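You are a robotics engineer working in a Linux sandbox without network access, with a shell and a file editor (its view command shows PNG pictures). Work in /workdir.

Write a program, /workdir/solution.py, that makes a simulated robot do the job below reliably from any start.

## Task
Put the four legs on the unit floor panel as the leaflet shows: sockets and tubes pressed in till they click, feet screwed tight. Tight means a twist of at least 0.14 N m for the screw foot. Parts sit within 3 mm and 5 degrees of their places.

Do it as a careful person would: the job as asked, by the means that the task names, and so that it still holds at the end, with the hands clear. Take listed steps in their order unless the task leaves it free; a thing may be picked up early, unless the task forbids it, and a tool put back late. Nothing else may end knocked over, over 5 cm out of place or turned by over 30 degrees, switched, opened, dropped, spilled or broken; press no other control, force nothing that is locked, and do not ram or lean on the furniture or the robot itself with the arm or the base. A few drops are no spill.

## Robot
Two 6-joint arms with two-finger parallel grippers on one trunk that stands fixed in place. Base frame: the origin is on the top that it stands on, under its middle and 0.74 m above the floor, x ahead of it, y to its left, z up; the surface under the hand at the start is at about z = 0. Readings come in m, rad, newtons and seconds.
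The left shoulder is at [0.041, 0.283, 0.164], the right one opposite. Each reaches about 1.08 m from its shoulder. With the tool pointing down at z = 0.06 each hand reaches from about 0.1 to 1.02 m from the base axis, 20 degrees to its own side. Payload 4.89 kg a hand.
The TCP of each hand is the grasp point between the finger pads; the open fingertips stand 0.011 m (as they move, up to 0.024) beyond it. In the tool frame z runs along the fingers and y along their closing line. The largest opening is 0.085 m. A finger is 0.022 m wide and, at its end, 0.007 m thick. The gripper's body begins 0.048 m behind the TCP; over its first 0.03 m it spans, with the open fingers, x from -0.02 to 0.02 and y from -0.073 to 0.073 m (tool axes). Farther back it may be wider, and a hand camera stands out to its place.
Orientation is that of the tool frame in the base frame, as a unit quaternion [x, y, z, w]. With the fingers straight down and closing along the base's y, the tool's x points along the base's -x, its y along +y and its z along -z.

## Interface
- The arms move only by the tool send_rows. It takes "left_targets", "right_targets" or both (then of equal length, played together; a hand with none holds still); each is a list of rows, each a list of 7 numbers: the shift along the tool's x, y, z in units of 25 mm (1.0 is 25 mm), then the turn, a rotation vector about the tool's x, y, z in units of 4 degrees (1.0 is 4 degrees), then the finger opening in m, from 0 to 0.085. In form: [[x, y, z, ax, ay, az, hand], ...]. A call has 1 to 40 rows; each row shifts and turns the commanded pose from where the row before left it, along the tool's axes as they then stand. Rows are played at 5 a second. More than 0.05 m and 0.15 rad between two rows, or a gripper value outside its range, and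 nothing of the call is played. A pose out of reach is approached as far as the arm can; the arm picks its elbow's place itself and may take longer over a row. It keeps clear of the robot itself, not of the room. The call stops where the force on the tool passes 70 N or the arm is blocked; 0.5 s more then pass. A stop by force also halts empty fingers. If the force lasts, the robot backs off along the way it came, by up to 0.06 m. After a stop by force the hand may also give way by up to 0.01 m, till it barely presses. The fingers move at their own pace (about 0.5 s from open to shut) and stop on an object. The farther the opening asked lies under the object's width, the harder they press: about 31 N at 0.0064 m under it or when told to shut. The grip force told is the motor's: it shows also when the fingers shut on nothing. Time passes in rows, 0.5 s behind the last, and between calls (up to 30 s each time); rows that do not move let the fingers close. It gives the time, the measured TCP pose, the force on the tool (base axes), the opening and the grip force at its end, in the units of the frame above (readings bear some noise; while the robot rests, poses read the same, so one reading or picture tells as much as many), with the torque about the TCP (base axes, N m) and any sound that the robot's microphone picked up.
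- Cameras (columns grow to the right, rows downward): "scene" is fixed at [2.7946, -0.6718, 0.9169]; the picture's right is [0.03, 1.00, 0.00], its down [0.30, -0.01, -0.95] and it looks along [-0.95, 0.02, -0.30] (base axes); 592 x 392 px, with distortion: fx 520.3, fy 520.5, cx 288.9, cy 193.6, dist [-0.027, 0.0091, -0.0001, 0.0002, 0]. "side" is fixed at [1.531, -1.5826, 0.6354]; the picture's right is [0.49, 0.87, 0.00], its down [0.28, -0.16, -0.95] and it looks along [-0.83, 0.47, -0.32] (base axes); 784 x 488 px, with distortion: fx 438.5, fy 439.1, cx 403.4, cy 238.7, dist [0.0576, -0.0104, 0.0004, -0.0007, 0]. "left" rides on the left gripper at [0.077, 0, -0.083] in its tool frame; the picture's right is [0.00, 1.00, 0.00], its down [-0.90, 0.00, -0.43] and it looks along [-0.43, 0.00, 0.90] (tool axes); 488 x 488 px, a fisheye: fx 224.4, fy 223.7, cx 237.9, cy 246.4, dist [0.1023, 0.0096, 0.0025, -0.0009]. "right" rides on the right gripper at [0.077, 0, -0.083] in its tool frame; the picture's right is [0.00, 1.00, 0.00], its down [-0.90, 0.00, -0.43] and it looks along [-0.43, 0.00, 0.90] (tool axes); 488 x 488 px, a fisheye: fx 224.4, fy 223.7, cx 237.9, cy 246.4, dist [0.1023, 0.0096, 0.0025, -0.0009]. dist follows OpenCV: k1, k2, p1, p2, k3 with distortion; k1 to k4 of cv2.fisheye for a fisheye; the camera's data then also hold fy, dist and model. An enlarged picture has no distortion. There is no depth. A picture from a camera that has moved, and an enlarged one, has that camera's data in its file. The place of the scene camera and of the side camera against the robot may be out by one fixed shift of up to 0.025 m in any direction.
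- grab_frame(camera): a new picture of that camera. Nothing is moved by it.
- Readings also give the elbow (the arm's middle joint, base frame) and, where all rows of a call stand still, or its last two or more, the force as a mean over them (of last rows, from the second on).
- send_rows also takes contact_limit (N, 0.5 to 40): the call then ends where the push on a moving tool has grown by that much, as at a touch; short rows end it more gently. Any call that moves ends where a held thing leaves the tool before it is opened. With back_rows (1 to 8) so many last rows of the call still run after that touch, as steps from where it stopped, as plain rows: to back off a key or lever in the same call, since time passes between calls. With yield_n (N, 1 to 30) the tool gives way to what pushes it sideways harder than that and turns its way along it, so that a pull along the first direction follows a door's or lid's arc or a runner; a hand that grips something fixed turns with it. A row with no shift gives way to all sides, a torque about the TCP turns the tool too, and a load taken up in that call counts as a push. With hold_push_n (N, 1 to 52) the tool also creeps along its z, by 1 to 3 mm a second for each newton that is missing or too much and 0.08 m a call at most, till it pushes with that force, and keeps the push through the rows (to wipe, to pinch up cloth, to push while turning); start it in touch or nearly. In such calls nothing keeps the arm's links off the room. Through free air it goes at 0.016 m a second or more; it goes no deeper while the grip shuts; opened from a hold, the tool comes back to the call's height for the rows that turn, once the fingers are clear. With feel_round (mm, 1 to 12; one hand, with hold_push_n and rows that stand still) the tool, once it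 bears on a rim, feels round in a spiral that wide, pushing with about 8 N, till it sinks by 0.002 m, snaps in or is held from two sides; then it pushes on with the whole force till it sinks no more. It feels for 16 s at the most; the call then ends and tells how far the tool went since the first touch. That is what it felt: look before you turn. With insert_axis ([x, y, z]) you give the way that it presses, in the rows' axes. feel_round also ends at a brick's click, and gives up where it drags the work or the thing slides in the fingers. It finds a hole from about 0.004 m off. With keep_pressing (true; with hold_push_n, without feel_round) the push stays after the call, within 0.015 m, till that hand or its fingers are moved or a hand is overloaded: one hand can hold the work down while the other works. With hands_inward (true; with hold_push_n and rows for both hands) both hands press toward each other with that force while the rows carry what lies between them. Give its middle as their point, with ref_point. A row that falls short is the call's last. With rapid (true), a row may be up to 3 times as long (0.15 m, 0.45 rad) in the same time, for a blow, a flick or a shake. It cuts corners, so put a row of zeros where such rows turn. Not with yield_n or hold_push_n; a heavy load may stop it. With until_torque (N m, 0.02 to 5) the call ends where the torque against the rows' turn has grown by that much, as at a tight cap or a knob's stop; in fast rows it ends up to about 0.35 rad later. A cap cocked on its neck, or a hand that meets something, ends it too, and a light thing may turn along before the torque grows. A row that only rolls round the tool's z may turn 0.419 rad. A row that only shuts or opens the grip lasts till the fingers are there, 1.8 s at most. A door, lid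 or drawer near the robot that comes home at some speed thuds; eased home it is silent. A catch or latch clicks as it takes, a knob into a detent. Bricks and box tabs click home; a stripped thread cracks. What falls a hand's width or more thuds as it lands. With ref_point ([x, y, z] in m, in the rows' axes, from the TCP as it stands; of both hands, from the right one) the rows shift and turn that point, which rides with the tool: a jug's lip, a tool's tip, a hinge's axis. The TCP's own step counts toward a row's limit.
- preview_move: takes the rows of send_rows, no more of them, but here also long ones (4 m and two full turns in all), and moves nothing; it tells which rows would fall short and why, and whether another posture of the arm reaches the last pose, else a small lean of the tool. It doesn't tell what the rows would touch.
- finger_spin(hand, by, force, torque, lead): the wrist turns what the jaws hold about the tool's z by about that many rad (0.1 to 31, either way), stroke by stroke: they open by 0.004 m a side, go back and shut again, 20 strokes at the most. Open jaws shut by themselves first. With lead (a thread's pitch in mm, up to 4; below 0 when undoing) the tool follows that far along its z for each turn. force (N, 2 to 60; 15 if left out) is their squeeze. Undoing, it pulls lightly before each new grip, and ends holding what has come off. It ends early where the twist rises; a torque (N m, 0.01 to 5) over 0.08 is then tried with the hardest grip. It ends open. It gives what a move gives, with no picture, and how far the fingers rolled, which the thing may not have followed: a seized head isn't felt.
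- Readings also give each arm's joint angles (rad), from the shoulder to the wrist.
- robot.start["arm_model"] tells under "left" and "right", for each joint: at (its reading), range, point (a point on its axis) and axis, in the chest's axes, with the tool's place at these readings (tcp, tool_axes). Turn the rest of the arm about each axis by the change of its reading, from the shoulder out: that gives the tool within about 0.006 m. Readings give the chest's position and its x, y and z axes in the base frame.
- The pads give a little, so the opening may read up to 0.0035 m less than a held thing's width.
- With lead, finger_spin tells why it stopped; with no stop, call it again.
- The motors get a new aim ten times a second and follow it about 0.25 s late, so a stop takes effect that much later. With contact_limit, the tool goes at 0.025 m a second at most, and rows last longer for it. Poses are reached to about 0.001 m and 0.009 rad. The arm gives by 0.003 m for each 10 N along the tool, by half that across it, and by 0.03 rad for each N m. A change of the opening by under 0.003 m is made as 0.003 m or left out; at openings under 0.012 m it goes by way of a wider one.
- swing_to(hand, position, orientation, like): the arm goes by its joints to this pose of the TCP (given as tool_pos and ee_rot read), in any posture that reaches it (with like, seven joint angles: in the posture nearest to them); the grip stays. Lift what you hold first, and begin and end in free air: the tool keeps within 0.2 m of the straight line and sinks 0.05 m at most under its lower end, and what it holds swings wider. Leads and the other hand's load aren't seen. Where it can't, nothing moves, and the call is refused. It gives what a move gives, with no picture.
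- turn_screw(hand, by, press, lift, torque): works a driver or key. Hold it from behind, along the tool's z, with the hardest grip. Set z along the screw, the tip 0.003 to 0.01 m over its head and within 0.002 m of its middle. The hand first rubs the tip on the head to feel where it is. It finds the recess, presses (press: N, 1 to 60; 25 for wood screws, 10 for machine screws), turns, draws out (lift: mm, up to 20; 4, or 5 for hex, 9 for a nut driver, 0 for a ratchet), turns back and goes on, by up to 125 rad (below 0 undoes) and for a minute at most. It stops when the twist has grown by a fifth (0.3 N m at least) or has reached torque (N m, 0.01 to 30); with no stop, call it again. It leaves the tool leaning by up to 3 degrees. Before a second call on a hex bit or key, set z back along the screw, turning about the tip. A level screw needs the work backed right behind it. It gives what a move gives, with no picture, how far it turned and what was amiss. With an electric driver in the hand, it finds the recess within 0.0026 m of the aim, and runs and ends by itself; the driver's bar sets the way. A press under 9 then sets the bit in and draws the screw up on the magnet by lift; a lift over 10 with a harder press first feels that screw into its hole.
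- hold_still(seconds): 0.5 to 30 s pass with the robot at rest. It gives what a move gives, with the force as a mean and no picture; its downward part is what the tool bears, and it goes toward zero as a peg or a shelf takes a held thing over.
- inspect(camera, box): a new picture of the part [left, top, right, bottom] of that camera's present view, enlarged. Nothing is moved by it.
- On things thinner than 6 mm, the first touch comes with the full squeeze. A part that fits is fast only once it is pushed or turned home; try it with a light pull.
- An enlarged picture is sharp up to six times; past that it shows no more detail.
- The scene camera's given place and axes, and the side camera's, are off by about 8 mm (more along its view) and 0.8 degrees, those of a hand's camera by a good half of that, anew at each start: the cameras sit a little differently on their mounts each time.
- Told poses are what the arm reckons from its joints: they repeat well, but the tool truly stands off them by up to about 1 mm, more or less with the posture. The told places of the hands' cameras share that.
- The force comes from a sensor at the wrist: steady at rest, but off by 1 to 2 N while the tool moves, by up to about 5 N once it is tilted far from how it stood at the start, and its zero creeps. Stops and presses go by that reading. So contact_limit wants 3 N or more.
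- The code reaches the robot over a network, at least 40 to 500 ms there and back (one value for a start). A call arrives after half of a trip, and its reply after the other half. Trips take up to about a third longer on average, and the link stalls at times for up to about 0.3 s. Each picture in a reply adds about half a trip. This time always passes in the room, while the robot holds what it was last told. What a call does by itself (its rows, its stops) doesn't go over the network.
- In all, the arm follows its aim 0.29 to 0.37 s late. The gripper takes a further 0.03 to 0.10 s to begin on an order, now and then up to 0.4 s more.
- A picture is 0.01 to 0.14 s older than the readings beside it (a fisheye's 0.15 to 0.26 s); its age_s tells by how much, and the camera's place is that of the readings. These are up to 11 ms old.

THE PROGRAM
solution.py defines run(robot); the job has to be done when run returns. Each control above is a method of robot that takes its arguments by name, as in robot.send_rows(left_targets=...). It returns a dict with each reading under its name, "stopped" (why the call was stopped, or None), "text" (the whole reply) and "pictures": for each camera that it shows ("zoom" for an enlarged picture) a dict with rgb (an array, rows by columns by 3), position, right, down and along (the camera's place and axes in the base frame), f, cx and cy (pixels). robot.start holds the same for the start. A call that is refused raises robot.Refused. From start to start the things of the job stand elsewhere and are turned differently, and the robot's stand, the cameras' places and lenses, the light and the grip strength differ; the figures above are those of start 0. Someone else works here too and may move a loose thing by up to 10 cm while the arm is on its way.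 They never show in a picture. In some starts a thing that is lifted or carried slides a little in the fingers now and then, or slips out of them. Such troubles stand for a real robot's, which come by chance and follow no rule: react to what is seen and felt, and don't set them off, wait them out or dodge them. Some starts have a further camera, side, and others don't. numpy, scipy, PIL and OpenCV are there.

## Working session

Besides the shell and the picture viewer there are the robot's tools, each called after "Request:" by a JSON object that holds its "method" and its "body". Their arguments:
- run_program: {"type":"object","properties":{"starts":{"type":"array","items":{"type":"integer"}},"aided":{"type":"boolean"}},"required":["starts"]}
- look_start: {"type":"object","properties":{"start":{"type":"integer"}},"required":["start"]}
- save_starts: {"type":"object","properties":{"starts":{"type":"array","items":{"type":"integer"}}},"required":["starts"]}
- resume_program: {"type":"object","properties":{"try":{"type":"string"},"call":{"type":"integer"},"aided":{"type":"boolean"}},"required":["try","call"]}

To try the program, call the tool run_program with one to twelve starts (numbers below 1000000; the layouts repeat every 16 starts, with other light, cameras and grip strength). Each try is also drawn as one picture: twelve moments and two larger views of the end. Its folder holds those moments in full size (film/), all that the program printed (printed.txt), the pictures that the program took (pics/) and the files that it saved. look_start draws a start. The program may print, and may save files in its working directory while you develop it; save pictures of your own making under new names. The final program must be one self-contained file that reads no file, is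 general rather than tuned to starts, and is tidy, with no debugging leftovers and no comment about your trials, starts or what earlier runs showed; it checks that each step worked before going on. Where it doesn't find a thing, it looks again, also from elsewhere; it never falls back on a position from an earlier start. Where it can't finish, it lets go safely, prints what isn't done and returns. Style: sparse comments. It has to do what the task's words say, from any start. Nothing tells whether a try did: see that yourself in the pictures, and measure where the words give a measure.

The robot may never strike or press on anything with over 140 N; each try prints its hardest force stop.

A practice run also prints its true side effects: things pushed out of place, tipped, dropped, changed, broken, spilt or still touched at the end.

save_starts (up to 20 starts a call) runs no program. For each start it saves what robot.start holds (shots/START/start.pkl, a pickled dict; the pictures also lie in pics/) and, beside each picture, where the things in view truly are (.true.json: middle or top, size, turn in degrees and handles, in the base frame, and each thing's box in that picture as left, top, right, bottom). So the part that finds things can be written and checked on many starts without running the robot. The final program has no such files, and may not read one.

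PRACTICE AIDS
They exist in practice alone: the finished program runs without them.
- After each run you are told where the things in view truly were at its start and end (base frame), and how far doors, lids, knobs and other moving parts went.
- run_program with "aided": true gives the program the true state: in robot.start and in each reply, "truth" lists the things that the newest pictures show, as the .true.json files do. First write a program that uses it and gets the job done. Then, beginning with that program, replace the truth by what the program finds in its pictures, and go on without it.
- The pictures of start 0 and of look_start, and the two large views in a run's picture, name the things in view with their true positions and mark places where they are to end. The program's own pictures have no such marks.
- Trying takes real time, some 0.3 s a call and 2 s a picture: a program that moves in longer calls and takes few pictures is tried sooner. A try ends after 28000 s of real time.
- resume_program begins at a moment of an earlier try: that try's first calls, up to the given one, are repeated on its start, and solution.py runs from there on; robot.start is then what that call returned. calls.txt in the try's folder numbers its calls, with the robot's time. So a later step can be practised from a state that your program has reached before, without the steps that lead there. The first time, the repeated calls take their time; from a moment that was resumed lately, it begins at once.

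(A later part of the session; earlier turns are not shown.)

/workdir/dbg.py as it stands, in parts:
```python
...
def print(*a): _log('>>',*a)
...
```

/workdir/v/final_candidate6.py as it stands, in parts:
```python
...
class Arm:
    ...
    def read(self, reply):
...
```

Request:
{"method": "run_program", "body": {"starts": [6000,6001,6002,6003,6004,6005,6006,6007]}}

```text
start 6000: the program ran to its end; ended at 1384 s after 804 calls; force stops 0; side effects: none; picture: runs/072_start6000/film.png
truly, at the start (base frame, m): unit floor panel middle [0.522, -0.13, 0.009], turned 129.0 degrees; leg socket middle [0.732, -0.463, 0.032], turned 126.0 degrees; leg tube middle [0.886, -0.353, 0.059], turned 126.0 degrees; screw foot middle [0.293, -0.011, 0.037], turned 135.0 degrees; leg socket middle [0.673, -0.382, 0.032], turned 126.0 degrees; leg tube middle [0.428, 0.124, 0.059], turned 135.0 degrees; screw foot middle [0.223, 0.06, 0.037], turned 135.0 degrees; leg socket middle [0.806, -0.41, 0.032], turned 126.0 degrees; leg tube middle [0.828, -0.271, 0.059], turned 126.0 degrees; screw foot middle [0.359, 0.054, 0.037], turned 135.0 degrees; leg socket middle [0.748, -0.328, 0.032], turned 126.0 degrees; leg tube middle [0.357, 0.194, 0.059], turned 135.0 degrees; screw foot middle [0.288, 0.125, 0.037], turned 135.0 degrees; unit floor leaflet middle [0.298, -0.334, 0.133], turned 142.0 degrees; unit floor parts board middle [0.329, 0.095, 0.023], turned 135.0 degrees; unit floor parts board middle [0.784, -0.364, 0.013], turned 126.0 degrees
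truly, at the end (base frame, m): unit floor panel middle [0.52, -0.131, 0.009], turned 129.0 degrees; leg socket middle [0.503, -0.262, 0.027], turned 142.0 degrees; leg tube middle [0.503, -0.262, 0.074], turned 125.0 degrees; screw foot middle [0.389, -0.123, 0.116], turned 157.0 degrees; leg socket middle [0.389, -0.123, 0.027], turned 156.0 degrees; leg tube middle [0.535, -0.002, 0.074], turned 135.0 degrees; screw foot middle [0.503, -0.262, 0.116], turned 85.0 degrees; leg socket middle [0.65, -0.141, 0.027], turned 156.0 degrees; leg tube middle [0.65, -0.141, 0.074], turned 140.0 degrees; screw foot middle [0.65, -0.141, 0.116], turned 146.0 degrees; leg socket middle [0.535, -0.002, 0.027], turned 156.0 degrees; leg tube middle [0.389, -0.123, 0.074], turned 104.0 degrees; screw foot middle [0.535, -0.002, 0.116], turned 143.0 degrees
truly, parts that move: brown spares box left lid wing turns from 90 (shut) to 0 (open) degrees: 0 at the start, 0 to 0 on the way, 0 at the end; brown spares box tuck flap turns from 90 (shut) to 0 (open) degrees: -0 at the start, -0 to -0 on the way, -0 at the end
done

start 6001: the program ran to its end; ended at 1013 s after 696 calls; force stops 0; side effects: none; picture: runs/072_start6001/film.png
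truly, at the start (base frame, m): unit floor panel middle [0.496, -0.081, 0.009], turned 130.0 degrees; leg socket middle [0.716, -0.357, 0.032], turned 133.0 degrees; leg tube middle [0.856, -0.229, 0.059], turned 133.0 degrees; screw foot middle [0.293, 0.06, 0.037], turned 135.0 degrees; leg socket middle [0.649, -0.284, 0.032], turned 133.0 degrees; leg tube middle [0.428, 0.194, 0.059], turned 135.0 degrees; screw foot middle [0.223, 0.131, 0.037], turned 135.0 degrees; leg socket middle [0.784, -0.295, 0.032], turned 133.0 degrees; leg tube middle [0.789, -0.155, 0.059], turned 133.0 degrees; screw foot middle [0.359, 0.125, 0.037], turned 135.0 degrees; leg socket middle [0.716, -0.221, 0.032], turned 133.0 degrees; leg tube middle [0.357, 0.265, 0.059], turned 135.0 degrees; screw foot middle [0.288, 0.196, 0.037], turned 135.0 degrees; unit floor parts board middle [0.756, -0.253, 0.013], turned 133.0 degrees; unit floor leaflet middle [0.315, -0.345, 0.133], turned 122.0 degrees; unit floor parts board middle [0.329, 0.166, 0.023], turned 135.0 degrees
truly, at the end (base frame, m): unit floor panel middle [0.494, -0.087, 0.009], turned 129.0 degrees; leg socket middle [0.477, -0.217, 0.027], turned 147.0 degrees; leg tube middle [0.624, -0.097, 0.074], turned 149.0 degrees; screw foot middle [0.477, -0.217, 0.116], turned 139.0 degrees; leg socket middle [0.363, -0.078, 0.027], turned 162.0 degrees; leg tube middle [0.509, 0.043, 0.074], turned 118.0 degrees; screw foot middle [0.363, -0.078, 0.116], turned 129.0 degrees; leg socket middle [0.624, -0.097, 0.027], turned 132.0 degrees; leg tube middle [0.477, -0.217, 0.074], turned 117.0 degrees; screw foot middle [0.624, -0.097, 0.116], turned 107.0 degrees; leg socket middle [0.509, 0.043, 0.027], turned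 162.0 degrees; leg tube middle [0.363, -0.078, 0.074], turned 90.0 degrees; screw foot middle [0.509, 0.043, 0.116], turned 130.0 degrees
truly, parts that move: brown spares box left lid wing turns from 90 (shut) to 0 (open) degrees: 0 at the start, 0 to 0 on the way, 0 at the end; brown spares box tuck flap turns from 90 (shut) to 0 (open) degrees: -0 at the start, -0 to -0 on the way, -0 at the end
done

start 6002: the program ran to its end; ended at 1359 s after 780 calls; force stops 0; side effects: none; picture: runs/072_start6002/film.png
truly, at the start (base frame, m): unit floor panel middle [0.502, -0.163, 0.009], turned 147.0 degrees; leg socket middle [0.731, -0.441, 0.032], turned 132.0 degrees; leg tube middle [0.871, -0.313, 0.059], turned 132.0 degrees; screw foot middle [0.293, -0.011, 0.037], turned 135.0 degrees; leg socket middle [0.664, -0.367, 0.032], turned 132.0 degrees; leg tube middle [0.428, 0.124, 0.059], turned 135.0 degrees; screw foot middle [0.223, 0.06, 0.037], turned 135.0 degrees; leg socket middle [0.799, -0.379, 0.032], turned 132.0 degrees; leg tube middle [0.804, -0.239, 0.059], turned 132.0 degrees; screw foot middle [0.359, 0.054, 0.037], turned 135.0 degrees; leg socket middle [0.732, -0.305, 0.032], turned 132.0 degrees; leg tube middle [0.357, 0.194, 0.059], turned 135.0 degrees; screw foot middle [0.288, 0.125, 0.037], turned 135.0 degrees; unit floor leaflet middle [0.332, -0.453, 0.133], turned 133.0 degrees; unit floor parts board middle [0.329, 0.095, 0.023], turned 135.0 degrees; unit floor parts board middle [0.771, -0.337, 0.013], turned 132.0 degrees
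truly, at the end (base frame, m): unit floor panel middle [0.5, -0.161, 0.009], turned 147.0 degrees; leg socket middle [0.523, -0.291, 0.027], turned 146.0 degrees; leg tube middle [0.523, -0.291, 0.074], turned 133.0 degrees; screw foot middle [0.523, -0.291, 0.116], turned 99.0 degrees; leg socket middle [0.372, -0.192, 0.027], turned 159.0 degrees; leg tube middle [0.372, -0.192, 0.074], turned 110.0 degrees; screw foot middle [0.372, -0.192, 0.116], turned 86.0 degrees; leg socket middle [0.627, -0.131, 0.027], turned 147.0 degrees; leg tube middle [0.627, -0.131, 0.074], turned 158.0 degrees; screw foot middle [0.627, -0.131, 0.116], turned 112.0 degrees; leg socket middle [0.476, -0.033, 0.027], turned 163.0 degrees; leg tube middle [0.476, -0.033, 0.074], turned 104.0 degrees; screw foot middle [0.476, -0.033, 0.116], turned 114.0 degrees
truly, parts that move: brown spares box left lid wing turns from 90 (shut) to 0 (open) degrees: 0 at the start, 0 to 0 on the way, 0 at the end; brown spares box tuck flap turns from 90 (shut) to 0 (open) degrees: -0 at the start, -0 to -0 on the way, -0 at the end
done

start 6003: the program ran to its end; ended at 1217 s after 705 calls; force stops 0; side effects: none; picture: runs/072_start6003/film.png
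truly, at the start (base frame, m): unit floor panel middle [0.512, -0.099, 0.009], turned 137.0 degrees; leg socket middle [0.735, -0.37, 0.032], turned 137.0 degrees; leg tube middle [0.866, -0.231, 0.059], turned 137.0 degrees; screw foot middle [0.293, 0.06, 0.037], turned 135.0 degrees; leg socket middle [0.663, -0.301, 0.032], turned 137.0 degrees; leg tube middle [0.428, 0.194, 0.059], turned 135.0 degrees; screw foot middle [0.223, 0.131, 0.037], turned 135.0 degrees; leg socket middle [0.799, -0.303, 0.032], turned 137.0 degrees; leg tube middle [0.793, -0.163, 0.059], turned 137.0 degrees; screw foot middle [0.359, 0.125, 0.037], turned 135.0 degrees; leg socket middle [0.726, -0.234, 0.032], turned 137.0 degrees; leg tube middle [0.357, 0.265, 0.059], turned 135.0 degrees; screw foot middle [0.288, 0.196, 0.037], turned 135.0 degrees; unit floor parts board middle [0.768, -0.263, 0.013], turned 137.0 degrees; unit floor leaflet middle [0.301, -0.331, 0.133], turned 120.0 degrees
truly, at the end (base frame, m): unit floor panel middle [0.508, -0.098, 0.009], turned 137.0 degrees; leg socket middle [0.508, -0.23, 0.027], turned 135.0 degrees; leg tube middle [0.508, -0.23, 0.074], turned 121.0 degrees; screw foot middle [0.508, -0.23, 0.116], turned 145.0 degrees; leg socket middle [0.376, -0.107, 0.027], turned 167.0 degrees; leg tube middle [0.506, 0.032, 0.074], turned 119.0 degrees; screw foot middle [0.376, -0.107, 0.116], turned 128.0 degrees; leg socket middle [0.638, -0.092, 0.027], turned 151.0 degrees; leg tube middle [0.638, -0.092, 0.074], turned 137.0 degrees; screw foot middle [0.638, -0.092, 0.116], turned 127.0 degrees; leg socket middle [0.506, 0.032, 0.027], turned 167.0 degrees; leg tube middle [0.376, -0.107, 0.074], turned 92.0 degrees;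 screw foot middle [0.506, 0.032, 0.116], turned 128.0 degrees
truly, parts that move: brown spares box left lid wing turns from 90 (shut) to 0 (open) degrees: 0 at the start, 0 to 0 on the way, 0 at the end; brown spares box tuck flap turns from 90 (shut) to 0 (open) degrees: -0 at the start, -0 to -0 on the way, -0 at the end
done

start 6004: the program ran to its end; ended at 1105 s after 733 calls; force stops 0; side effects: none; picture: runs/072_start6004/film.png
truly, at the start (base frame, m): unit floor panel middle [0.55, -0.032, 0.009], turned 133.0 degrees; leg socket middle [0.74, -0.376, 0.032], turned 133.0 degrees; leg tube middle [0.878, -0.246, 0.059], turned 133.0 degrees; screw foot middle [0.286, 0.068, 0.037], turned 133.0 degrees; leg socket middle [0.671, -0.304, 0.032], turned 133.0 degrees; leg tube middle [0.425, 0.197, 0.059], turned 133.0 degrees; screw foot middle [0.218, 0.141, 0.037], turned 133.0 degrees; leg socket middle [0.807, -0.313, 0.032], turned 133.0 degrees; leg tube middle [0.809, -0.173, 0.059], turned 133.0 degrees; screw foot middle [0.353, 0.131, 0.037], turned 133.0 degrees; leg socket middle [0.738, -0.241, 0.032], turned 133.0 degrees; leg tube middle [0.357, 0.271, 0.059], turned 133.0 degrees; screw foot middle [0.285, 0.204, 0.037], turned 133.0 degrees; unit floor leaflet middle [0.297, -0.318, 0.133], turned 120.0 degrees; unit floor parts board middle [0.778, -0.271, 0.013], turned 133.0 degrees; unit floor parts board middle [0.325, 0.173, 0.023], turned 133.0 degrees
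truly, at the end (base frame, m): unit floor panel middle [0.555, -0.028, 0.009], turned 130.0 degrees; leg socket middle [0.54, -0.158, 0.027], turned 160.0 degrees; leg tube middle [0.685, -0.035, 0.074], turned 162.0 degrees; screw foot middle [0.54, -0.158, 0.116], turned 133.0 degrees; leg socket middle [0.423, -0.021, 0.027], turned 161.0 degrees; leg tube middle [0.423, -0.021, 0.074], turned 99.0 degrees; screw foot middle [0.423, -0.021, 0.116], turned 138.0 degrees; leg socket middle [0.685, -0.035, 0.027], turned 147.0 degrees; leg tube middle [0.54, -0.158, 0.074], turned 115.0 degrees; screw foot middle [0.685, -0.035, 0.116], turned 147.0 degrees; leg socket middle [0.568, 0.102, 0.027], turned 160.0 degrees; leg tube middle [0.568, 0.102, 0.074], turned 116.0 degrees; screw foot middle [0.568, 0.102, 0.116], turned 142.0 degrees
done

start 6005: the program ran to its end; ended at 1064 s after 722 calls; force stops 0; side effects: none; picture: runs/072_start6005/film.png
truly, at the start (base frame, m): unit floor panel middle [0.508, -0.095, 0.009], turned 140.0 degrees; leg socket middle [0.732, -0.378, 0.032], turned 135.0 degrees; leg tube middle [0.867, -0.244, 0.059], turned 135.0 degrees; screw foot middle [0.293, 0.06, 0.037], turned 135.0 degrees; leg socket middle [0.662, -0.307, 0.032], turned 135.0 degrees; leg tube middle [0.428, 0.194, 0.059], turned 135.0 degrees; screw foot middle [0.223, 0.131, 0.037], turned 135.0 degrees; leg socket middle [0.797, -0.313, 0.032], turned 135.0 degrees; leg tube middle [0.796, -0.173, 0.059], turned 135.0 degrees; screw foot middle [0.359, 0.125, 0.037], turned 135.0 degrees; leg socket middle [0.727, -0.242, 0.032], turned 135.0 degrees; leg tube middle [0.357, 0.265, 0.059], turned 135.0 degrees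; screw foot middle [0.288, 0.196, 0.037], turned 135.0 degrees; unit floor parts board middle [0.768, -0.272, 0.013], turned 135.0 degrees; unit floor leaflet middle [0.306, -0.366, 0.133], turned 121.0 degrees; unit floor parts board middle [0.329, 0.166, 0.023], turned 135.0 degrees
truly, at the end (base frame, m): unit floor panel middle [0.506, -0.094, 0.009], turned 140.0 degrees; leg socket middle [0.513, -0.225, 0.027], turned 45.0 degrees; leg tube middle [0.635, -0.079, 0.074], turned 165.0 degrees; screw foot middle [0.513, -0.225, 0.116], turned 151.0 degrees; leg socket middle [0.375, -0.11, 0.027], turned 135.0 degrees; leg tube middle [0.375, -0.11, 0.074], turned 103.0 degrees; screw foot middle [0.375, -0.11, 0.116], turned 128.0 degrees; leg socket middle [0.635, -0.079, 0.027], turned 150.0 degrees; leg tube middle [0.513, -0.225, 0.074], turned 120.0 degrees; screw foot middle [0.635, -0.079, 0.116], turned 134.0 degrees; leg socket middle [0.497, 0.036, 0.027], turned 135.0 degrees; leg tube middle [0.497, 0.036, 0.074], turned 112.0 degrees; screw foot middle [0.497, 0.036, 0.116], turned 126.0 degrees
truly, parts that move: brown spares box left lid wing turns from 90 (shut) to 0 (open) degrees: 0 at the start, 0 to 0 on the way, 0 at the end; brown spares box tuck flap turns from 90 (shut) to 0 (open) degrees: -0 at the start, -0 to -0 on the way, -0 at the end
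done

start 6006: the program ran to its end; ended at 1248 s after 719 calls; force stops 0; side effects: none; picture: runs/072_start6006/film.png
truly, at the start (base frame, m): unit floor panel middle [0.518, -0.094, 0.009], turned 136.0 degrees; leg socket middle [0.738, -0.381, 0.032], turned 132.0 degrees; leg tube middle [0.879, -0.253, 0.059], turned 132.0 degrees; screw foot middle [0.316, 0.05, 0.037], turned 139.0 degrees; leg socket middle [0.671, -0.307, 0.032], turned 132.0 degrees; leg tube middle [0.442, 0.193, 0.059], turned 139.0 degrees; screw foot middle [0.241, 0.116, 0.037], turned 139.0 degrees; leg socket middle [0.806, -0.319, 0.032], turned 132.0 degrees; leg tube middle [0.812, -0.179, 0.059], turned 132.0 degrees; screw foot middle [0.377, 0.119, 0.037], turned 139.0 degrees; leg socket middle [0.739, -0.245, 0.032], turned 132.0 degrees; leg tube middle [0.366, 0.259, 0.059], turned 139.0 degrees; screw foot middle [0.302, 0.185, 0.037], turned 139.0 degrees; unit floor leaflet middle [0.295, -0.324, 0.133], turned 124.0 degrees; unit floor parts board middle [0.779, -0.277, 0.013], turned 132.0 degrees; unit floor parts board middle [0.345, 0.158, 0.023], turned 139.0 degrees
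truly, at the end (base frame, m): unit floor panel middle [0.513, -0.098, 0.009], turned 135.0 degrees; leg socket middle [0.508, -0.229, 0.027], turned 41.0 degrees; leg tube middle [0.643, -0.095, 0.074], turned 164.0 degrees; screw foot middle [0.508, -0.229, 0.116], turned 147.0 degrees; leg socket middle [0.381, -0.102, 0.027], turned 134.0 degrees; leg tube middle [0.516, 0.032, 0.074], turned 123.0 degrees; screw foot middle [0.381, -0.102, 0.116], turned 129.0 degrees; leg socket middle [0.643, -0.095, 0.027], turned 147.0 degrees; leg tube middle [0.508, -0.229, 0.074], turned 116.0 degrees; screw foot middle [0.643, -0.095, 0.116], turned 114.0 degrees; leg socket middle [0.516, 0.032, 0.027], turned 147.0 degrees; leg tube middle [0.381, -0.102, 0.074], turned 97.0 degrees; screw foot middle [0.516, 0.032, 0.116], turned 130.0 degrees
truly, parts that move: brown spares box left lid wing turns from 90 (shut) to 0 (open) degrees: 0 at the start, 0 to 0 on the way, 0 at the end
done

start 6007: the program ran to its end; ended at 1082 s after 698 calls; force stops 0; side effects: none; picture: runs/072_start6007/film.png
truly, at the start (base frame, m): unit floor panel middle [0.559, -0.057, 0.009], turned 139.0 degrees; leg socket middle [0.733, -0.37, 0.032], turned 138.0 degrees; leg tube middle [0.861, -0.229, 0.059], turned 138.0 degrees; screw foot middle [0.293, 0.06, 0.037], turned 135.0 degrees; leg socket middle [0.659, -0.302, 0.032], turned 138.0 degrees; leg tube middle [0.428, 0.194, 0.059], turned 135.0 degrees; screw foot middle [0.223, 0.131, 0.037], turned 135.0 degrees; leg socket middle [0.795, -0.302, 0.032], turned 138.0 degrees; leg tube middle [0.787, -0.162, 0.059], turned 138.0 degrees; screw foot middle [0.359, 0.125, 0.037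], turned 135.0 degrees; leg socket middle [0.721, -0.234, 0.032], turned 138.0 degrees; leg tube middle [0.357, 0.265, 0.059], turned 135.0 degrees; screw foot middle [0.288, 0.196, 0.037], turned 135.0 degrees; unit floor leaflet middle [0.289, -0.32, 0.133], turned 126.0 degrees; unit floor parts board middle [0.763, -0.262, 0.013], turned 138.0 degrees; unit floor parts board middle [0.329, 0.166, 0.023], turned 135.0 degrees
truly, at the end (base frame, m): unit floor panel middle [0.558, -0.056, 0.009], turned 138.0 degrees; leg socket middle [0.56, -0.188, 0.027], turned 135.0 degrees; leg tube middle [0.688, -0.047, 0.074], turned 166.0 degrees; screw foot middle [0.56, -0.188, 0.116], turned 146.0 degrees; leg socket middle [0.427, -0.067, 0.027], turned 136.0 degrees; leg tube middle [0.427, -0.067, 0.074], turned 104.0 degrees; screw foot middle [0.427, -0.067, 0.116], turned 143.0 degrees; leg socket middle [0.688, -0.047, 0.027], turned 151.0 degrees; leg tube middle [0.56, -0.188, 0.074], turned 122.0 degrees; screw foot middle [0.688, -0.047, 0.116], turned 140.0 degrees; leg socket middle [0.554, 0.074, 0.027], turned 152.0 degrees; leg tube middle [0.554, 0.074, 0.074], turned 120.0 degrees; screw foot middle [0.554, 0.074, 0.116], turned 139.0 degrees
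truly, parts that move: brown spares box left lid wing turns from 90 (shut) to 0 (open) degrees: 0 at the start, 0 to 0 on the way, 0 at the end; brown spares box tuck flap turns from 90 (shut) to 0 (open) degrees: -0 at the start, -0 to -0 on the way, -0 at the end
done
```

Request:
{"method": "run_program", "body": {"starts": [6008,6009,6010,6011,6012,6013,6014,6015]}}

```text
start 6008: the program ran to its end; ended at 1056 s after 707 calls; force stops 0; side effects: none; picture: runs/073_start6008/film.png
truly, at the start (base frame, m): unit floor panel middle [0.543, -0.056, 0.009], turned 134.0 degrees; leg socket middle [0.742, -0.381, 0.032], turned 138.0 degrees; leg tube middle [0.87, -0.24, 0.059], turned 138.0 degrees; screw foot middle [0.31, 0.046, 0.037], turned 133.0 degrees; leg socket middle [0.668, -0.314, 0.032], turned 138.0 degrees; leg tube middle [0.448, 0.176, 0.059], turned 133.0 degrees; screw foot middle [0.242, 0.118, 0.037], turned 133.0 degrees; leg socket middle [0.804, -0.313, 0.032], turned 138.0 degrees; leg tube middle [0.795, -0.173, 0.059], turned 138.0 degrees; screw foot middle [0.377, 0.109, 0.037], turned 133.0 degrees; leg socket middle [0.73, -0.246, 0.032], turned 138.0 degrees; leg tube middle [0.379, 0.249, 0.059], turned 133.0 degrees; screw foot middle [0.308, 0.181, 0.037], turned 133.0 degrees; unit floor leaflet middle [0.254, -0.283, 0.133], turned 140.0 degrees; unit floor parts board middle [0.348, 0.151, 0.023], turned 133.0 degrees
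truly, at the end (base frame, m): unit floor panel middle [0.539, -0.056, 0.009], turned 133.0 degrees; leg socket middle [0.531, -0.188, 0.027], turned 41.0 degrees; leg tube middle [0.531, -0.188, 0.074], turned 122.0 degrees; screw foot middle [0.531, -0.188, 0.116], turned 126.0 degrees; leg socket middle [0.407, -0.057, 0.027], turned 136.0 degrees; leg tube middle [0.407, -0.057, 0.074], turned 100.0 degrees; screw foot middle [0.407, -0.057, 0.116], turned 125.0 degrees; leg socket middle [0.669, -0.057, 0.027], turned 151.0 degrees; leg tube middle [0.669, -0.057, 0.074], turned 139.0 degrees; screw foot middle [0.669, -0.057, 0.116], turned 142.0 degrees; leg socket middle [0.545, 0.074, 0.027], turned 152.0 degrees; leg tube middle [0.545, 0.074, 0.074], turned 118.0 degrees; screw foot middle [0.545, 0.074, 0.116], turned 141.0 degrees
truly, parts that move: brown spares box left lid wing turns from 90 (shut) to 0 (open) degrees: 0 at the start, 0 to 0 on the way, 0 at the end
done

start 6009: the program ran to its end; ended at 1304 s after 762 calls; force stops 0; side effects: none; picture: runs/073_start6009/film.png
truly, at the start (base frame, m): unit floor panel middle [0.521, 0.14, 0.009], turned 140.0 degrees; leg socket middle [0.743, -0.184, 0.032], turned 129.0 degrees; leg tube middle [0.89, -0.064, 0.059], turned 129.0 degrees; screw foot middle [0.289, 0.279, 0.037], turned 131.0 degrees; leg socket middle [0.679, -0.107, 0.032], turned 129.0 degrees; leg tube middle [0.432, 0.404, 0.059], turned 131.0 degrees; screw foot middle [0.223, 0.355, 0.037], turned 131.0 degrees; leg socket middle [0.814, -0.126, 0.032], turned 129.0 degrees; leg tube middle [0.826, 0.014, 0.059], turned 129.0 degrees; screw foot middle [0.358, 0.34, 0.037],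 turned 131.0 degrees; leg socket middle [0.75, -0.049, 0.032], turned 129.0 degrees; leg tube middle [0.366, 0.48, 0.059], turned 131.0 degrees; screw foot middle [0.292, 0.415, 0.037], turned 131.0 degrees; unit floor leaflet middle [0.29, -0.118, 0.133], turned 152.0 degrees; unit floor parts board middle [0.331, 0.383, 0.023], turned 131.0 degrees; unit floor parts board middle [0.788, -0.082, 0.013], turned 129.0 degrees
truly, at the end (base frame, m): unit floor panel middle [0.52, 0.143, 0.009], turned 137.0 degrees; leg socket middle [0.52, 0.011, 0.027], turned 140.0 degrees; leg tube middle [0.52, 0.011, 0.074], turned 140.0 degrees; screw foot middle [0.52, 0.011, 0.116], turned 98.0 degrees; leg socket middle [0.388, 0.134, 0.027], turned 126.0 degrees; leg tube middle [0.388, 0.134, 0.074], turned 81.0 degrees; screw foot middle [0.388, 0.134, 0.116], turned 107.0 degrees; leg socket middle [0.65, 0.15, 0.027], turned 136.0 degrees; leg tube middle [0.65, 0.15, 0.074], turned 126.0 degrees; screw foot middle [0.65, 0.15, 0.116], turned 106.0 degrees; leg socket middle [0.518, 0.273, 0.027], turned 144.0 degrees; leg tube middle [0.518, 0.273, 0.074], turned 83.0 degrees; screw foot middle [0.518, 0.273, 0.116], turned 109.0 degrees
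truly, parts that move: brown spares box left lid wing turns from 90 (shut) to 0 (open) degrees: 0 at the start, 0 to 0 on the way, 0 at the end; brown spares box tuck flap turns from 90 (shut) to 0 (open) degrees: -0 at the start, -0 to -0 on the way, -0 at the end
the socket has left the left hand
done

start 6010: the program ran to its end; ended at 1165 s after 698 calls; force stops 0; side effects: none; picture: runs/073_start6010/film.png
truly, at the start (base frame, m): unit floor panel middle [0.56, 0.16, 0.009], turned 135.0 degrees; leg socket middle [0.734, -0.158, 0.032], turned 135.0 degrees; leg tube middle [0.869, -0.025, 0.059], turned 135.0 degrees; screw foot middle [0.293, 0.272, 0.037], turned 135.0 degrees; leg socket middle [0.663, -0.087, 0.032], turned 135.0 degrees; leg tube middle [0.428, 0.407, 0.059], turned 135.0 degrees; screw foot middle [0.223, 0.343, 0.037], turned 135.0 degrees; leg socket middle [0.799, -0.094, 0.032], turned 135.0 degrees; leg tube middle [0.799, 0.046, 0.059], turned 135.0 degrees; screw foot middle [0.359, 0.337, 0.037], turned 135.0 degrees; leg socket middle [0.729, -0.022, 0.032], turned 135.0 degrees; leg tube middle [0.357, 0.477, 0.059], turned 135.0 degrees; screw foot middle [0.288, 0.408, 0.037], turned 135.0 degrees; unit floor leaflet middle [0.328, -0.1, 0.133], turned 150.0 degrees; unit floor parts board middle [0.77, -0.052, 0.013], turned 135.0 degrees; unit floor parts board middle [0.329, 0.378, 0.023], turned 135.0 degrees
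truly, at the end (base frame, m): unit floor panel middle [0.563, 0.163, 0.009], turned 134.0 degrees; leg socket middle [0.432, 0.16, 0.027], turned 164.0 degrees; leg tube middle [0.557, 0.031, 0.074], turned 134.0 degrees; screw foot middle [0.557, 0.031, 0.116], turned 115.0 degrees; leg socket middle [0.568, 0.293, 0.027], turned 165.0 degrees; leg tube middle [0.568, 0.293, 0.074], turned 119.0 degrees; screw foot middle [0.432, 0.16, 0.116], turned 98.0 degrees; leg socket middle [0.557, 0.031, 0.027], turned 149.0 degrees; leg tube middle [0.693, 0.164, 0.074], turned 132.0 degrees; screw foot middle [0.693, 0.164, 0.116], turned 129.0 degrees; leg socket middle [0.693, 0.164, 0.027], turned 148.0 degrees; leg tube middle [0.432, 0.16, 0.074], turned 74.0 degrees; screw foot middle [0.568, 0.293, 0.116], turned 114.0 degrees
truly, parts that move: brown spares box left lid wing turns from 90 (shut) to 0 (open) degrees: 0 at the start, 0 to 0 on the way, 0 at the end; brown spares box tuck flap turns from 90 (shut) to 0 (open) degrees: -0 at the start, -0 to -0 on the way, -0 at the end
done

start 6011: the program ran to its end; ended at 1085 s after 728 calls; force stops 0; side effects: none; picture: runs/073_start6011/film.png
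truly, at the start (base frame, m): unit floor panel middle [0.759, -0.232, 0.009], turned 81.0 degrees; leg socket middle [0.707, -0.627, 0.032], turned 91.0 degrees; leg tube middle [0.897, -0.624, 0.059], turned 91.0 degrees; screw foot middle [0.707, 0.026, 0.037], turned 87.0 degrees; leg socket middle [0.705, -0.527, 0.032], turned 91.0 degrees; leg tube middle [0.897, 0.015, 0.059], turned 87.0 degrees; screw foot middle [0.713, 0.126, 0.037], turned 87.0 degrees; leg socket middle [0.799, -0.626, 0.032], turned 91.0 degrees; leg tube middle [0.895, -0.524, 0.059], turned 91.0 degrees; screw foot middle [0.799, 0.021, 0.037], turned 87.0 degrees; leg socket middle [0.797, -0.526, 0.032], turned 91.0 degrees; leg tube middle [0.903, 0.115, 0.059], turned 87.0 degrees; screw foot middle [0.805, 0.121, 0.037], turned 87.0 degrees; unit floor leaflet middle [0.4, -0.282, 0.133], turned 100.0 degrees; unit floor parts board middle [0.81, 0.07, 0.023], turned 87.0 degrees; brown spares box left lid wing middle [0.461, 0.409, 0.002], turned to 0.0 degrees (shut 90.0, open 0.0)
truly, at the end (base frame, m): unit floor panel middle [0.758, -0.237, 0.009], turned 81.0 degrees; leg socket middle [0.649, -0.311, 0.027], turned 112.0 degrees; leg tube middle [0.836, -0.341, 0.074], turned 107.0 degrees; screw foot middle [0.649, -0.311, 0.116], turned 65.0 degrees; leg socket middle [0.678, -0.133, 0.027], turned 123.0 degrees; leg tube middle [0.865, -0.164, 0.074], turned 72.0 degrees; screw foot middle [0.865, -0.164, 0.116], turned 79.0 degrees; leg socket middle [0.836, -0.341, 0.027], turned 121.0 degrees; leg tube middle [0.649, -0.311, 0.074], turned 107.0 degrees; screw foot middle [0.836, -0.341, 0.116], turned 63.0 degrees; leg socket middle [0.865, -0.164, 0.027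], turned 107.0 degrees; leg tube middle [0.678, -0.133, 0.074], turned 73.0 degrees; screw foot middle [0.678, -0.133, 0.116], turned 76.0 degrees
truly, parts that move: brown spares box left lid wing turns from 90 (shut) to 0 (open) degrees: 0 at the start, 0 to 0 on the way, 0 at the end; brown spares box front wall turns from 90 (shut) to 0 (open) degrees: 0 at the start, 0 to 0 on the way, 0 at the end; brown spares box tuck flap turns from 90 (shut) to 0 (open) degrees: -0 at the start, -0 to -0 on the way, -0 at the end; brown spares box right lid wing turns from 90 (shut) to 0 (open) degrees: 0 at the start, 0 to 0 on the way, 0 at the end
done

start 6012: the program ran to its end; ended at 1422 s after 750 calls; force stops 0; side effects: none; picture: runs/073_start6012/film.png
truly, at the start (base frame, m): unit floor panel middle [0.507, -0.05, 0.009], turned 137.0 degrees; leg socket middle [0.695, -0.338, 0.032], turned 132.0 degrees; leg tube middle [0.836, -0.211, 0.059], turned 132.0 degrees; screw foot middle [0.284, 0.081, 0.037], turned 136.0 degrees; leg socket middle [0.628, -0.264, 0.032], turned 132.0 degrees; leg tube middle [0.416, 0.218, 0.059], turned 136.0 degrees; screw foot middle [0.212, 0.151, 0.037], turned 136.0 degrees; leg socket middle [0.764, -0.276, 0.032], turned 132.0 degrees; leg tube middle [0.77, -0.137, 0.059], turned 132.0 degrees; screw foot middle [0.348, 0.148, 0.037], turned 136.0 degrees; leg socket middle [0.697, -0.202, 0.032], turned 132.0 degrees; leg tube middle [0.344, 0.287, 0.059], turned 136.0 degrees; screw foot middle [0.276, 0.217, 0.037], turned 136.0 degrees; unit floor parts board middle [0.318, 0.188, 0.023], turned 136.0 degrees; unit floor leaflet middle [0.263, -0.3, 0.133], turned 140.0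 degrees
truly, at the end (base frame, m): unit floor panel middle [0.51, -0.042, 0.009], turned 137.0 degrees; leg socket middle [0.51, -0.173, 0.027], turned 137.0 degrees; leg tube middle [0.51, -0.173, 0.074], turned 119.0 degrees; screw foot middle [0.51, -0.173, 0.116], turned 149.0 degrees; leg socket middle [0.379, -0.05, 0.027], turned 132.0 degrees; leg tube middle [0.509, 0.088, 0.074], turned 119.0 degrees; screw foot middle [0.379, -0.05, 0.116], turned 133.0 degrees; leg socket middle [0.64, -0.035, 0.027], turned 148.0 degrees; leg tube middle [0.64, -0.035, 0.074], turned 131.0 degrees; screw foot middle [0.64, -0.035, 0.116], turned 128.0 degrees; leg socket middle [0.509, 0.088, 0.027], turned 147.0 degrees; leg tube middle [0.379, -0.05, 0.074], turned 93.0 degrees; screw foot middle [0.509, 0.088, 0.116], turned 131.0 degrees
truly, parts that move: brown spares box left lid wing turns from 90 (shut) to 0 (open) degrees: 0 at the start, 0 to 0 on the way, 0 at the end; brown spares box tuck flap turns from 90 (shut) to 0 (open) degrees: -0 at the start, -0 to -0 on the way, -0 at the end
the socket has left the left hand
done

start 6013: the program ran to its end; ended at 1093 s after 711 calls; force stops 0; side effects: none; picture: runs/073_start6013/film.png
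truly, at the start (base frame, m): unit floor panel middle [0.513, 0.179, 0.009], turned 134.0 degrees; leg socket middle [0.728, -0.082, 0.032], turned 138.0 degrees; leg tube middle [0.856, 0.058, 0.059], turned 138.0 degrees; screw foot middle [0.305, 0.331, 0.037], turned 134.0 degrees; leg socket middle [0.654, -0.014, 0.032], turned 138.0 degrees; leg tube middle [0.441, 0.464, 0.059], turned 134.0 degrees; screw foot middle [0.236, 0.403, 0.037], turned 134.0 degrees; leg socket middle [0.79, -0.014, 0.032], turned 138.0 degrees; leg tube middle [0.782, 0.126, 0.059], turned 138.0 degrees; screw foot middle [0.371, 0.395, 0.037], turned 134.0 degrees; leg socket middle [0.716, 0.053, 0.032], turned 138.0 degrees; leg tube middle [0.372, 0.535, 0.059], turned 134.0 degrees; screw foot middle [0.301, 0.467, 0.037], turned 134.0 degrees; unit floor parts board middle [0.342, 0.437, 0.023], turned 134.0 degrees
truly, at the end (base frame, m): unit floor panel middle [0.511, 0.18, 0.009], turned 134.0 degrees; leg socket middle [0.504, 0.049, 0.027], turned 152.0 degrees; leg tube middle [0.504, 0.049, 0.074], turned 93.0 degrees; screw foot middle [0.379, 0.179, 0.116], turned 123.0 degrees; leg socket middle [0.379, 0.179, 0.027], turned 167.0 degrees; leg tube middle [0.379, 0.179, 0.074], turned 90.0 degrees; screw foot middle [0.504, 0.049, 0.116], turned 173.0 degrees; leg socket middle [0.641, 0.18, 0.027], turned 152.0 degrees; leg tube middle [0.641, 0.18, 0.074], turned 137.0 degrees; screw foot middle [0.641, 0.18, 0.116], turned 112.0 degrees; leg socket middle [0.517, 0.31, 0.027], turned 151.0 degrees; leg tube middle [0.517, 0.31, 0.074], turned 89.0 degrees; screw foot middle [0.517, 0.31, 0.116], turned 99.0 degrees
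truly, parts that move: brown spares box left lid wing turns from 90 (shut) to 0 (open) degrees: 0 at the start, 0 to 0 on the way, 0 at the end; brown spares box tuck flap turns from 90 (shut) to 0 (open) degrees: -0 at the start, -0 to -0 on the way, -0 at the end
done

start 6014: the program ran to its end; ended at 1142 s after 799 calls; force stops 0; side effects: none; picture: runs/073_start6014/film.png
truly, at the start (base frame, m): unit floor panel middle [0.55, -0.099, 0.009], turned 126.0 degrees; leg socket middle [0.731, -0.444, 0.032], turned 134.0 degrees; leg tube middle [0.869, -0.313, 0.059], turned 134.0 degrees; screw foot middle [0.294, -0.003, 0.037], turned 138.0 degrees; leg socket middle [0.662, -0.371, 0.032], turned 134.0 degrees; leg tube middle [0.422, 0.137, 0.059], turned 138.0 degrees; screw foot middle [0.221, 0.064, 0.037], turned 138.0 degrees; leg socket middle [0.798, -0.38, 0.032], turned 134.0 degrees; leg tube middle [0.799, -0.24, 0.059], turned 134.0 degrees; screw foot middle [0.356, 0.065, 0.037], turned 138.0 degrees; leg socket middle [0.729, -0.308, 0.032], turned 134.0 degrees; leg tube middle [0.348, 0.205, 0.059], turned 138.0 degrees; screw foot middle [0.282, 0.132, 0.037], turned 138.0 degrees; unit floor leaflet middle [0.286, -0.357, 0.133], turned 121.0 degrees; unit floor parts board middle [0.769, -0.339, 0.013], turned 134.0 degrees
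truly, at the end (base frame, m): unit floor panel middle [0.552, -0.104, 0.009], turned 125.0 degrees; leg socket middle [0.526, -0.233, 0.027], turned 147.0 degrees; leg tube middle [0.681, -0.123, 0.074], turned 149.0 degrees; screw foot middle [0.526, -0.233, 0.116], turned 100.0 degrees; leg socket middle [0.422, -0.086, 0.027], turned 163.0 degrees; leg tube middle [0.577, 0.024, 0.074], turned 122.0 degrees; screw foot middle [0.422, -0.086, 0.116], turned 113.0 degrees; leg socket middle [0.681, -0.123, 0.027], turned 149.0 degrees; leg tube middle [0.526, -0.233, 0.074], turned 134.0 degrees; screw foot middle [0.681, -0.123, 0.116], turned 116.0 degrees; leg socket middle [0.577, 0.024, 0.027], turned 164.0 degrees; leg tube middle [0.422, -0.086, 0.074], turned 107.0 degrees; screw foot middle [0.577, 0.024, 0.116], turned 117.0 degrees
truly, parts that move: brown spares box left lid wing turns from 90 (shut) to 0 (open) degrees: 0 at the start, 0 to 0 on the way, 0 at the end; brown spares box tuck flap turns from 90 (shut) to 0 (open) degrees: -0 at the start, -0 to -0 on the way, -0 at the end
done

start 6015: the program ran to its end; ended at 1146 s after 722 calls; force stops 0; side effects: none; picture: runs/073_start6015/film.png
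truly, at the start (base frame, m): unit floor panel middle [0.532, 0.145, 0.009], turned 140.0 degrees; leg socket middle [0.731, -0.153, 0.032], turned 139.0 degrees; leg tube middle [0.857, -0.011, 0.059], turned 139.0 degrees; screw foot middle [0.289, 0.285, 0.037], turned 135.0 degrees; leg socket middle [0.656, -0.087, 0.032], turned 139.0 degrees; leg tube middle [0.423, 0.42, 0.059], turned 135.0 degrees; screw foot middle [0.218, 0.356, 0.037], turned 135.0 degrees; leg socket middle [0.792, -0.084, 0.032], turned 139.0 degrees; leg tube middle [0.782, 0.056, 0.059], turned 139.0 degrees; screw foot middle [0.354, 0.351, 0.037], turned 135.0 degrees; leg socket middle [0.717, -0.018, 0.032], turned 139.0 degrees; leg tube middle [0.352, 0.491, 0.059], turned 135.0 degrees; screw foot middle [0.283, 0.421, 0.037], turned 135.0 degrees; unit floor leaflet middle [0.351, -0.135, 0.133], turned 153.0 degrees; unit floor parts board middle [0.324, 0.392, 0.023], turned 135.0 degrees; unit floor parts board middle [0.759, -0.045, 0.013], turned 139.0 degrees
truly, at the end (base frame, m): unit floor panel middle [0.532, 0.143, 0.009], turned 139.0 degrees; leg socket middle [0.537, 0.011, 0.027], turned 153.0 degrees; leg tube middle [0.661, 0.155, 0.074], turned 154.0 degrees; screw foot middle [0.537, 0.011, 0.116], turned 111.0 degrees; leg socket middle [0.401, 0.129, 0.027], turned 137.0 degrees; leg tube middle [0.401, 0.129, 0.074], turned 90.0 degrees; screw foot middle [0.401, 0.129, 0.116], turned 99.0 degrees; leg socket middle [0.661, 0.155, 0.027], turned 153.0 degrees; leg tube middle [0.537, 0.011, 0.074], turned 122.0 degrees; screw foot middle [0.661, 0.155, 0.116], turned 113.0 degrees; leg socket middle [0.525, 0.273, 0.027], turned 152.0 degrees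; leg tube middle [0.525, 0.273, 0.074], turned 90.0 degrees; screw foot middle [0.525, 0.273, 0.116], turned 109.0 degrees
truly, parts that move: brown spares box tuck flap turns from 90 (shut) to 0 (open) degrees: -0 at the start, -0 to -0 on the way, -0 at the end
done
```

```bash
cd /workdir && md5sum solution.py v/final_candidate6.py && wc -l solution.py && python -c "import ast;ast.parse(open('solution.py').read());print('ok')" && grep -n "open(\|truth\|pickle\|imwrite" solution.py | head; ls runs | tail -20; ls runs/073_start6009
```

```text
2e8e40499406dcdc206f5368932b48c1  solution.py
2e8e40499406dcdc206f5368932b48c1  v/final_candidate6.py
1703 solution.py
ok
070_start226
070_start228
070_start233
071_start5010
072_start6000
072_start6001
072_start6002
072_start6003
072_start6004
072_start6005
072_start6006
072_start6007
073_start6008
073_start6009
073_start6010
073_start6011
073_start6012
073_start6013
073_start6014
073_start6015
calls.txt
film
film.png
pics
printed.txt
solution.py
```

View /workdir/runs/073_start6009/film.png

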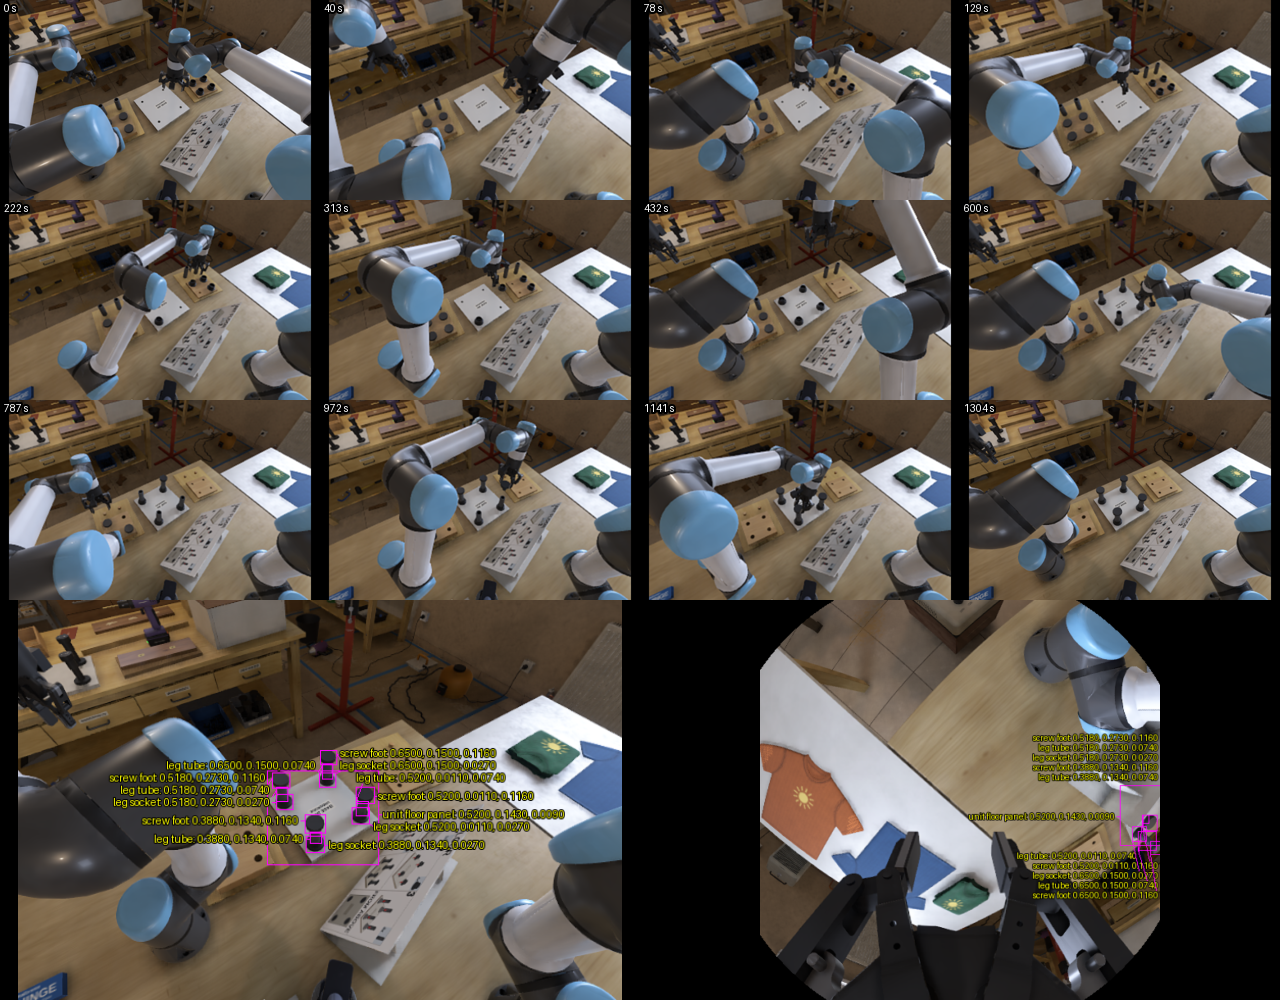

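```bash
cd /workdir && for d in runs/072_* runs/073_*; do echo "== $d $(md5sum < $d/solution.py | cut -c1-8)"; tail -n 8 $d/printed.txt; done
```

```text
== runs/072_start6000 2e8e4049
done
== runs/072_start6001 2e8e4049
done
== runs/072_start6002 2e8e4049
done
== runs/072_start6003 2e8e4049
done
== runs/072_start6004 2e8e4049
done
== runs/072_start6005 2e8e4049
done
== runs/072_start6006 2e8e4049
done
== runs/072_start6007 2e8e4049
done
== runs/073_start6008 2e8e4049
done
== runs/073_start6009 2e8e4049
the socket has left the left hand
done
== runs/073_start6010 2e8e4049
done
== runs/073_start6011 2e8e4049
done
== runs/073_start6012 2e8e4049
the socket has left the left hand
done
== runs/073_start6013 2e8e4049
done
== runs/073_start6014 2e8e4049
done
== runs/073_start6015 2e8e4049
done
```

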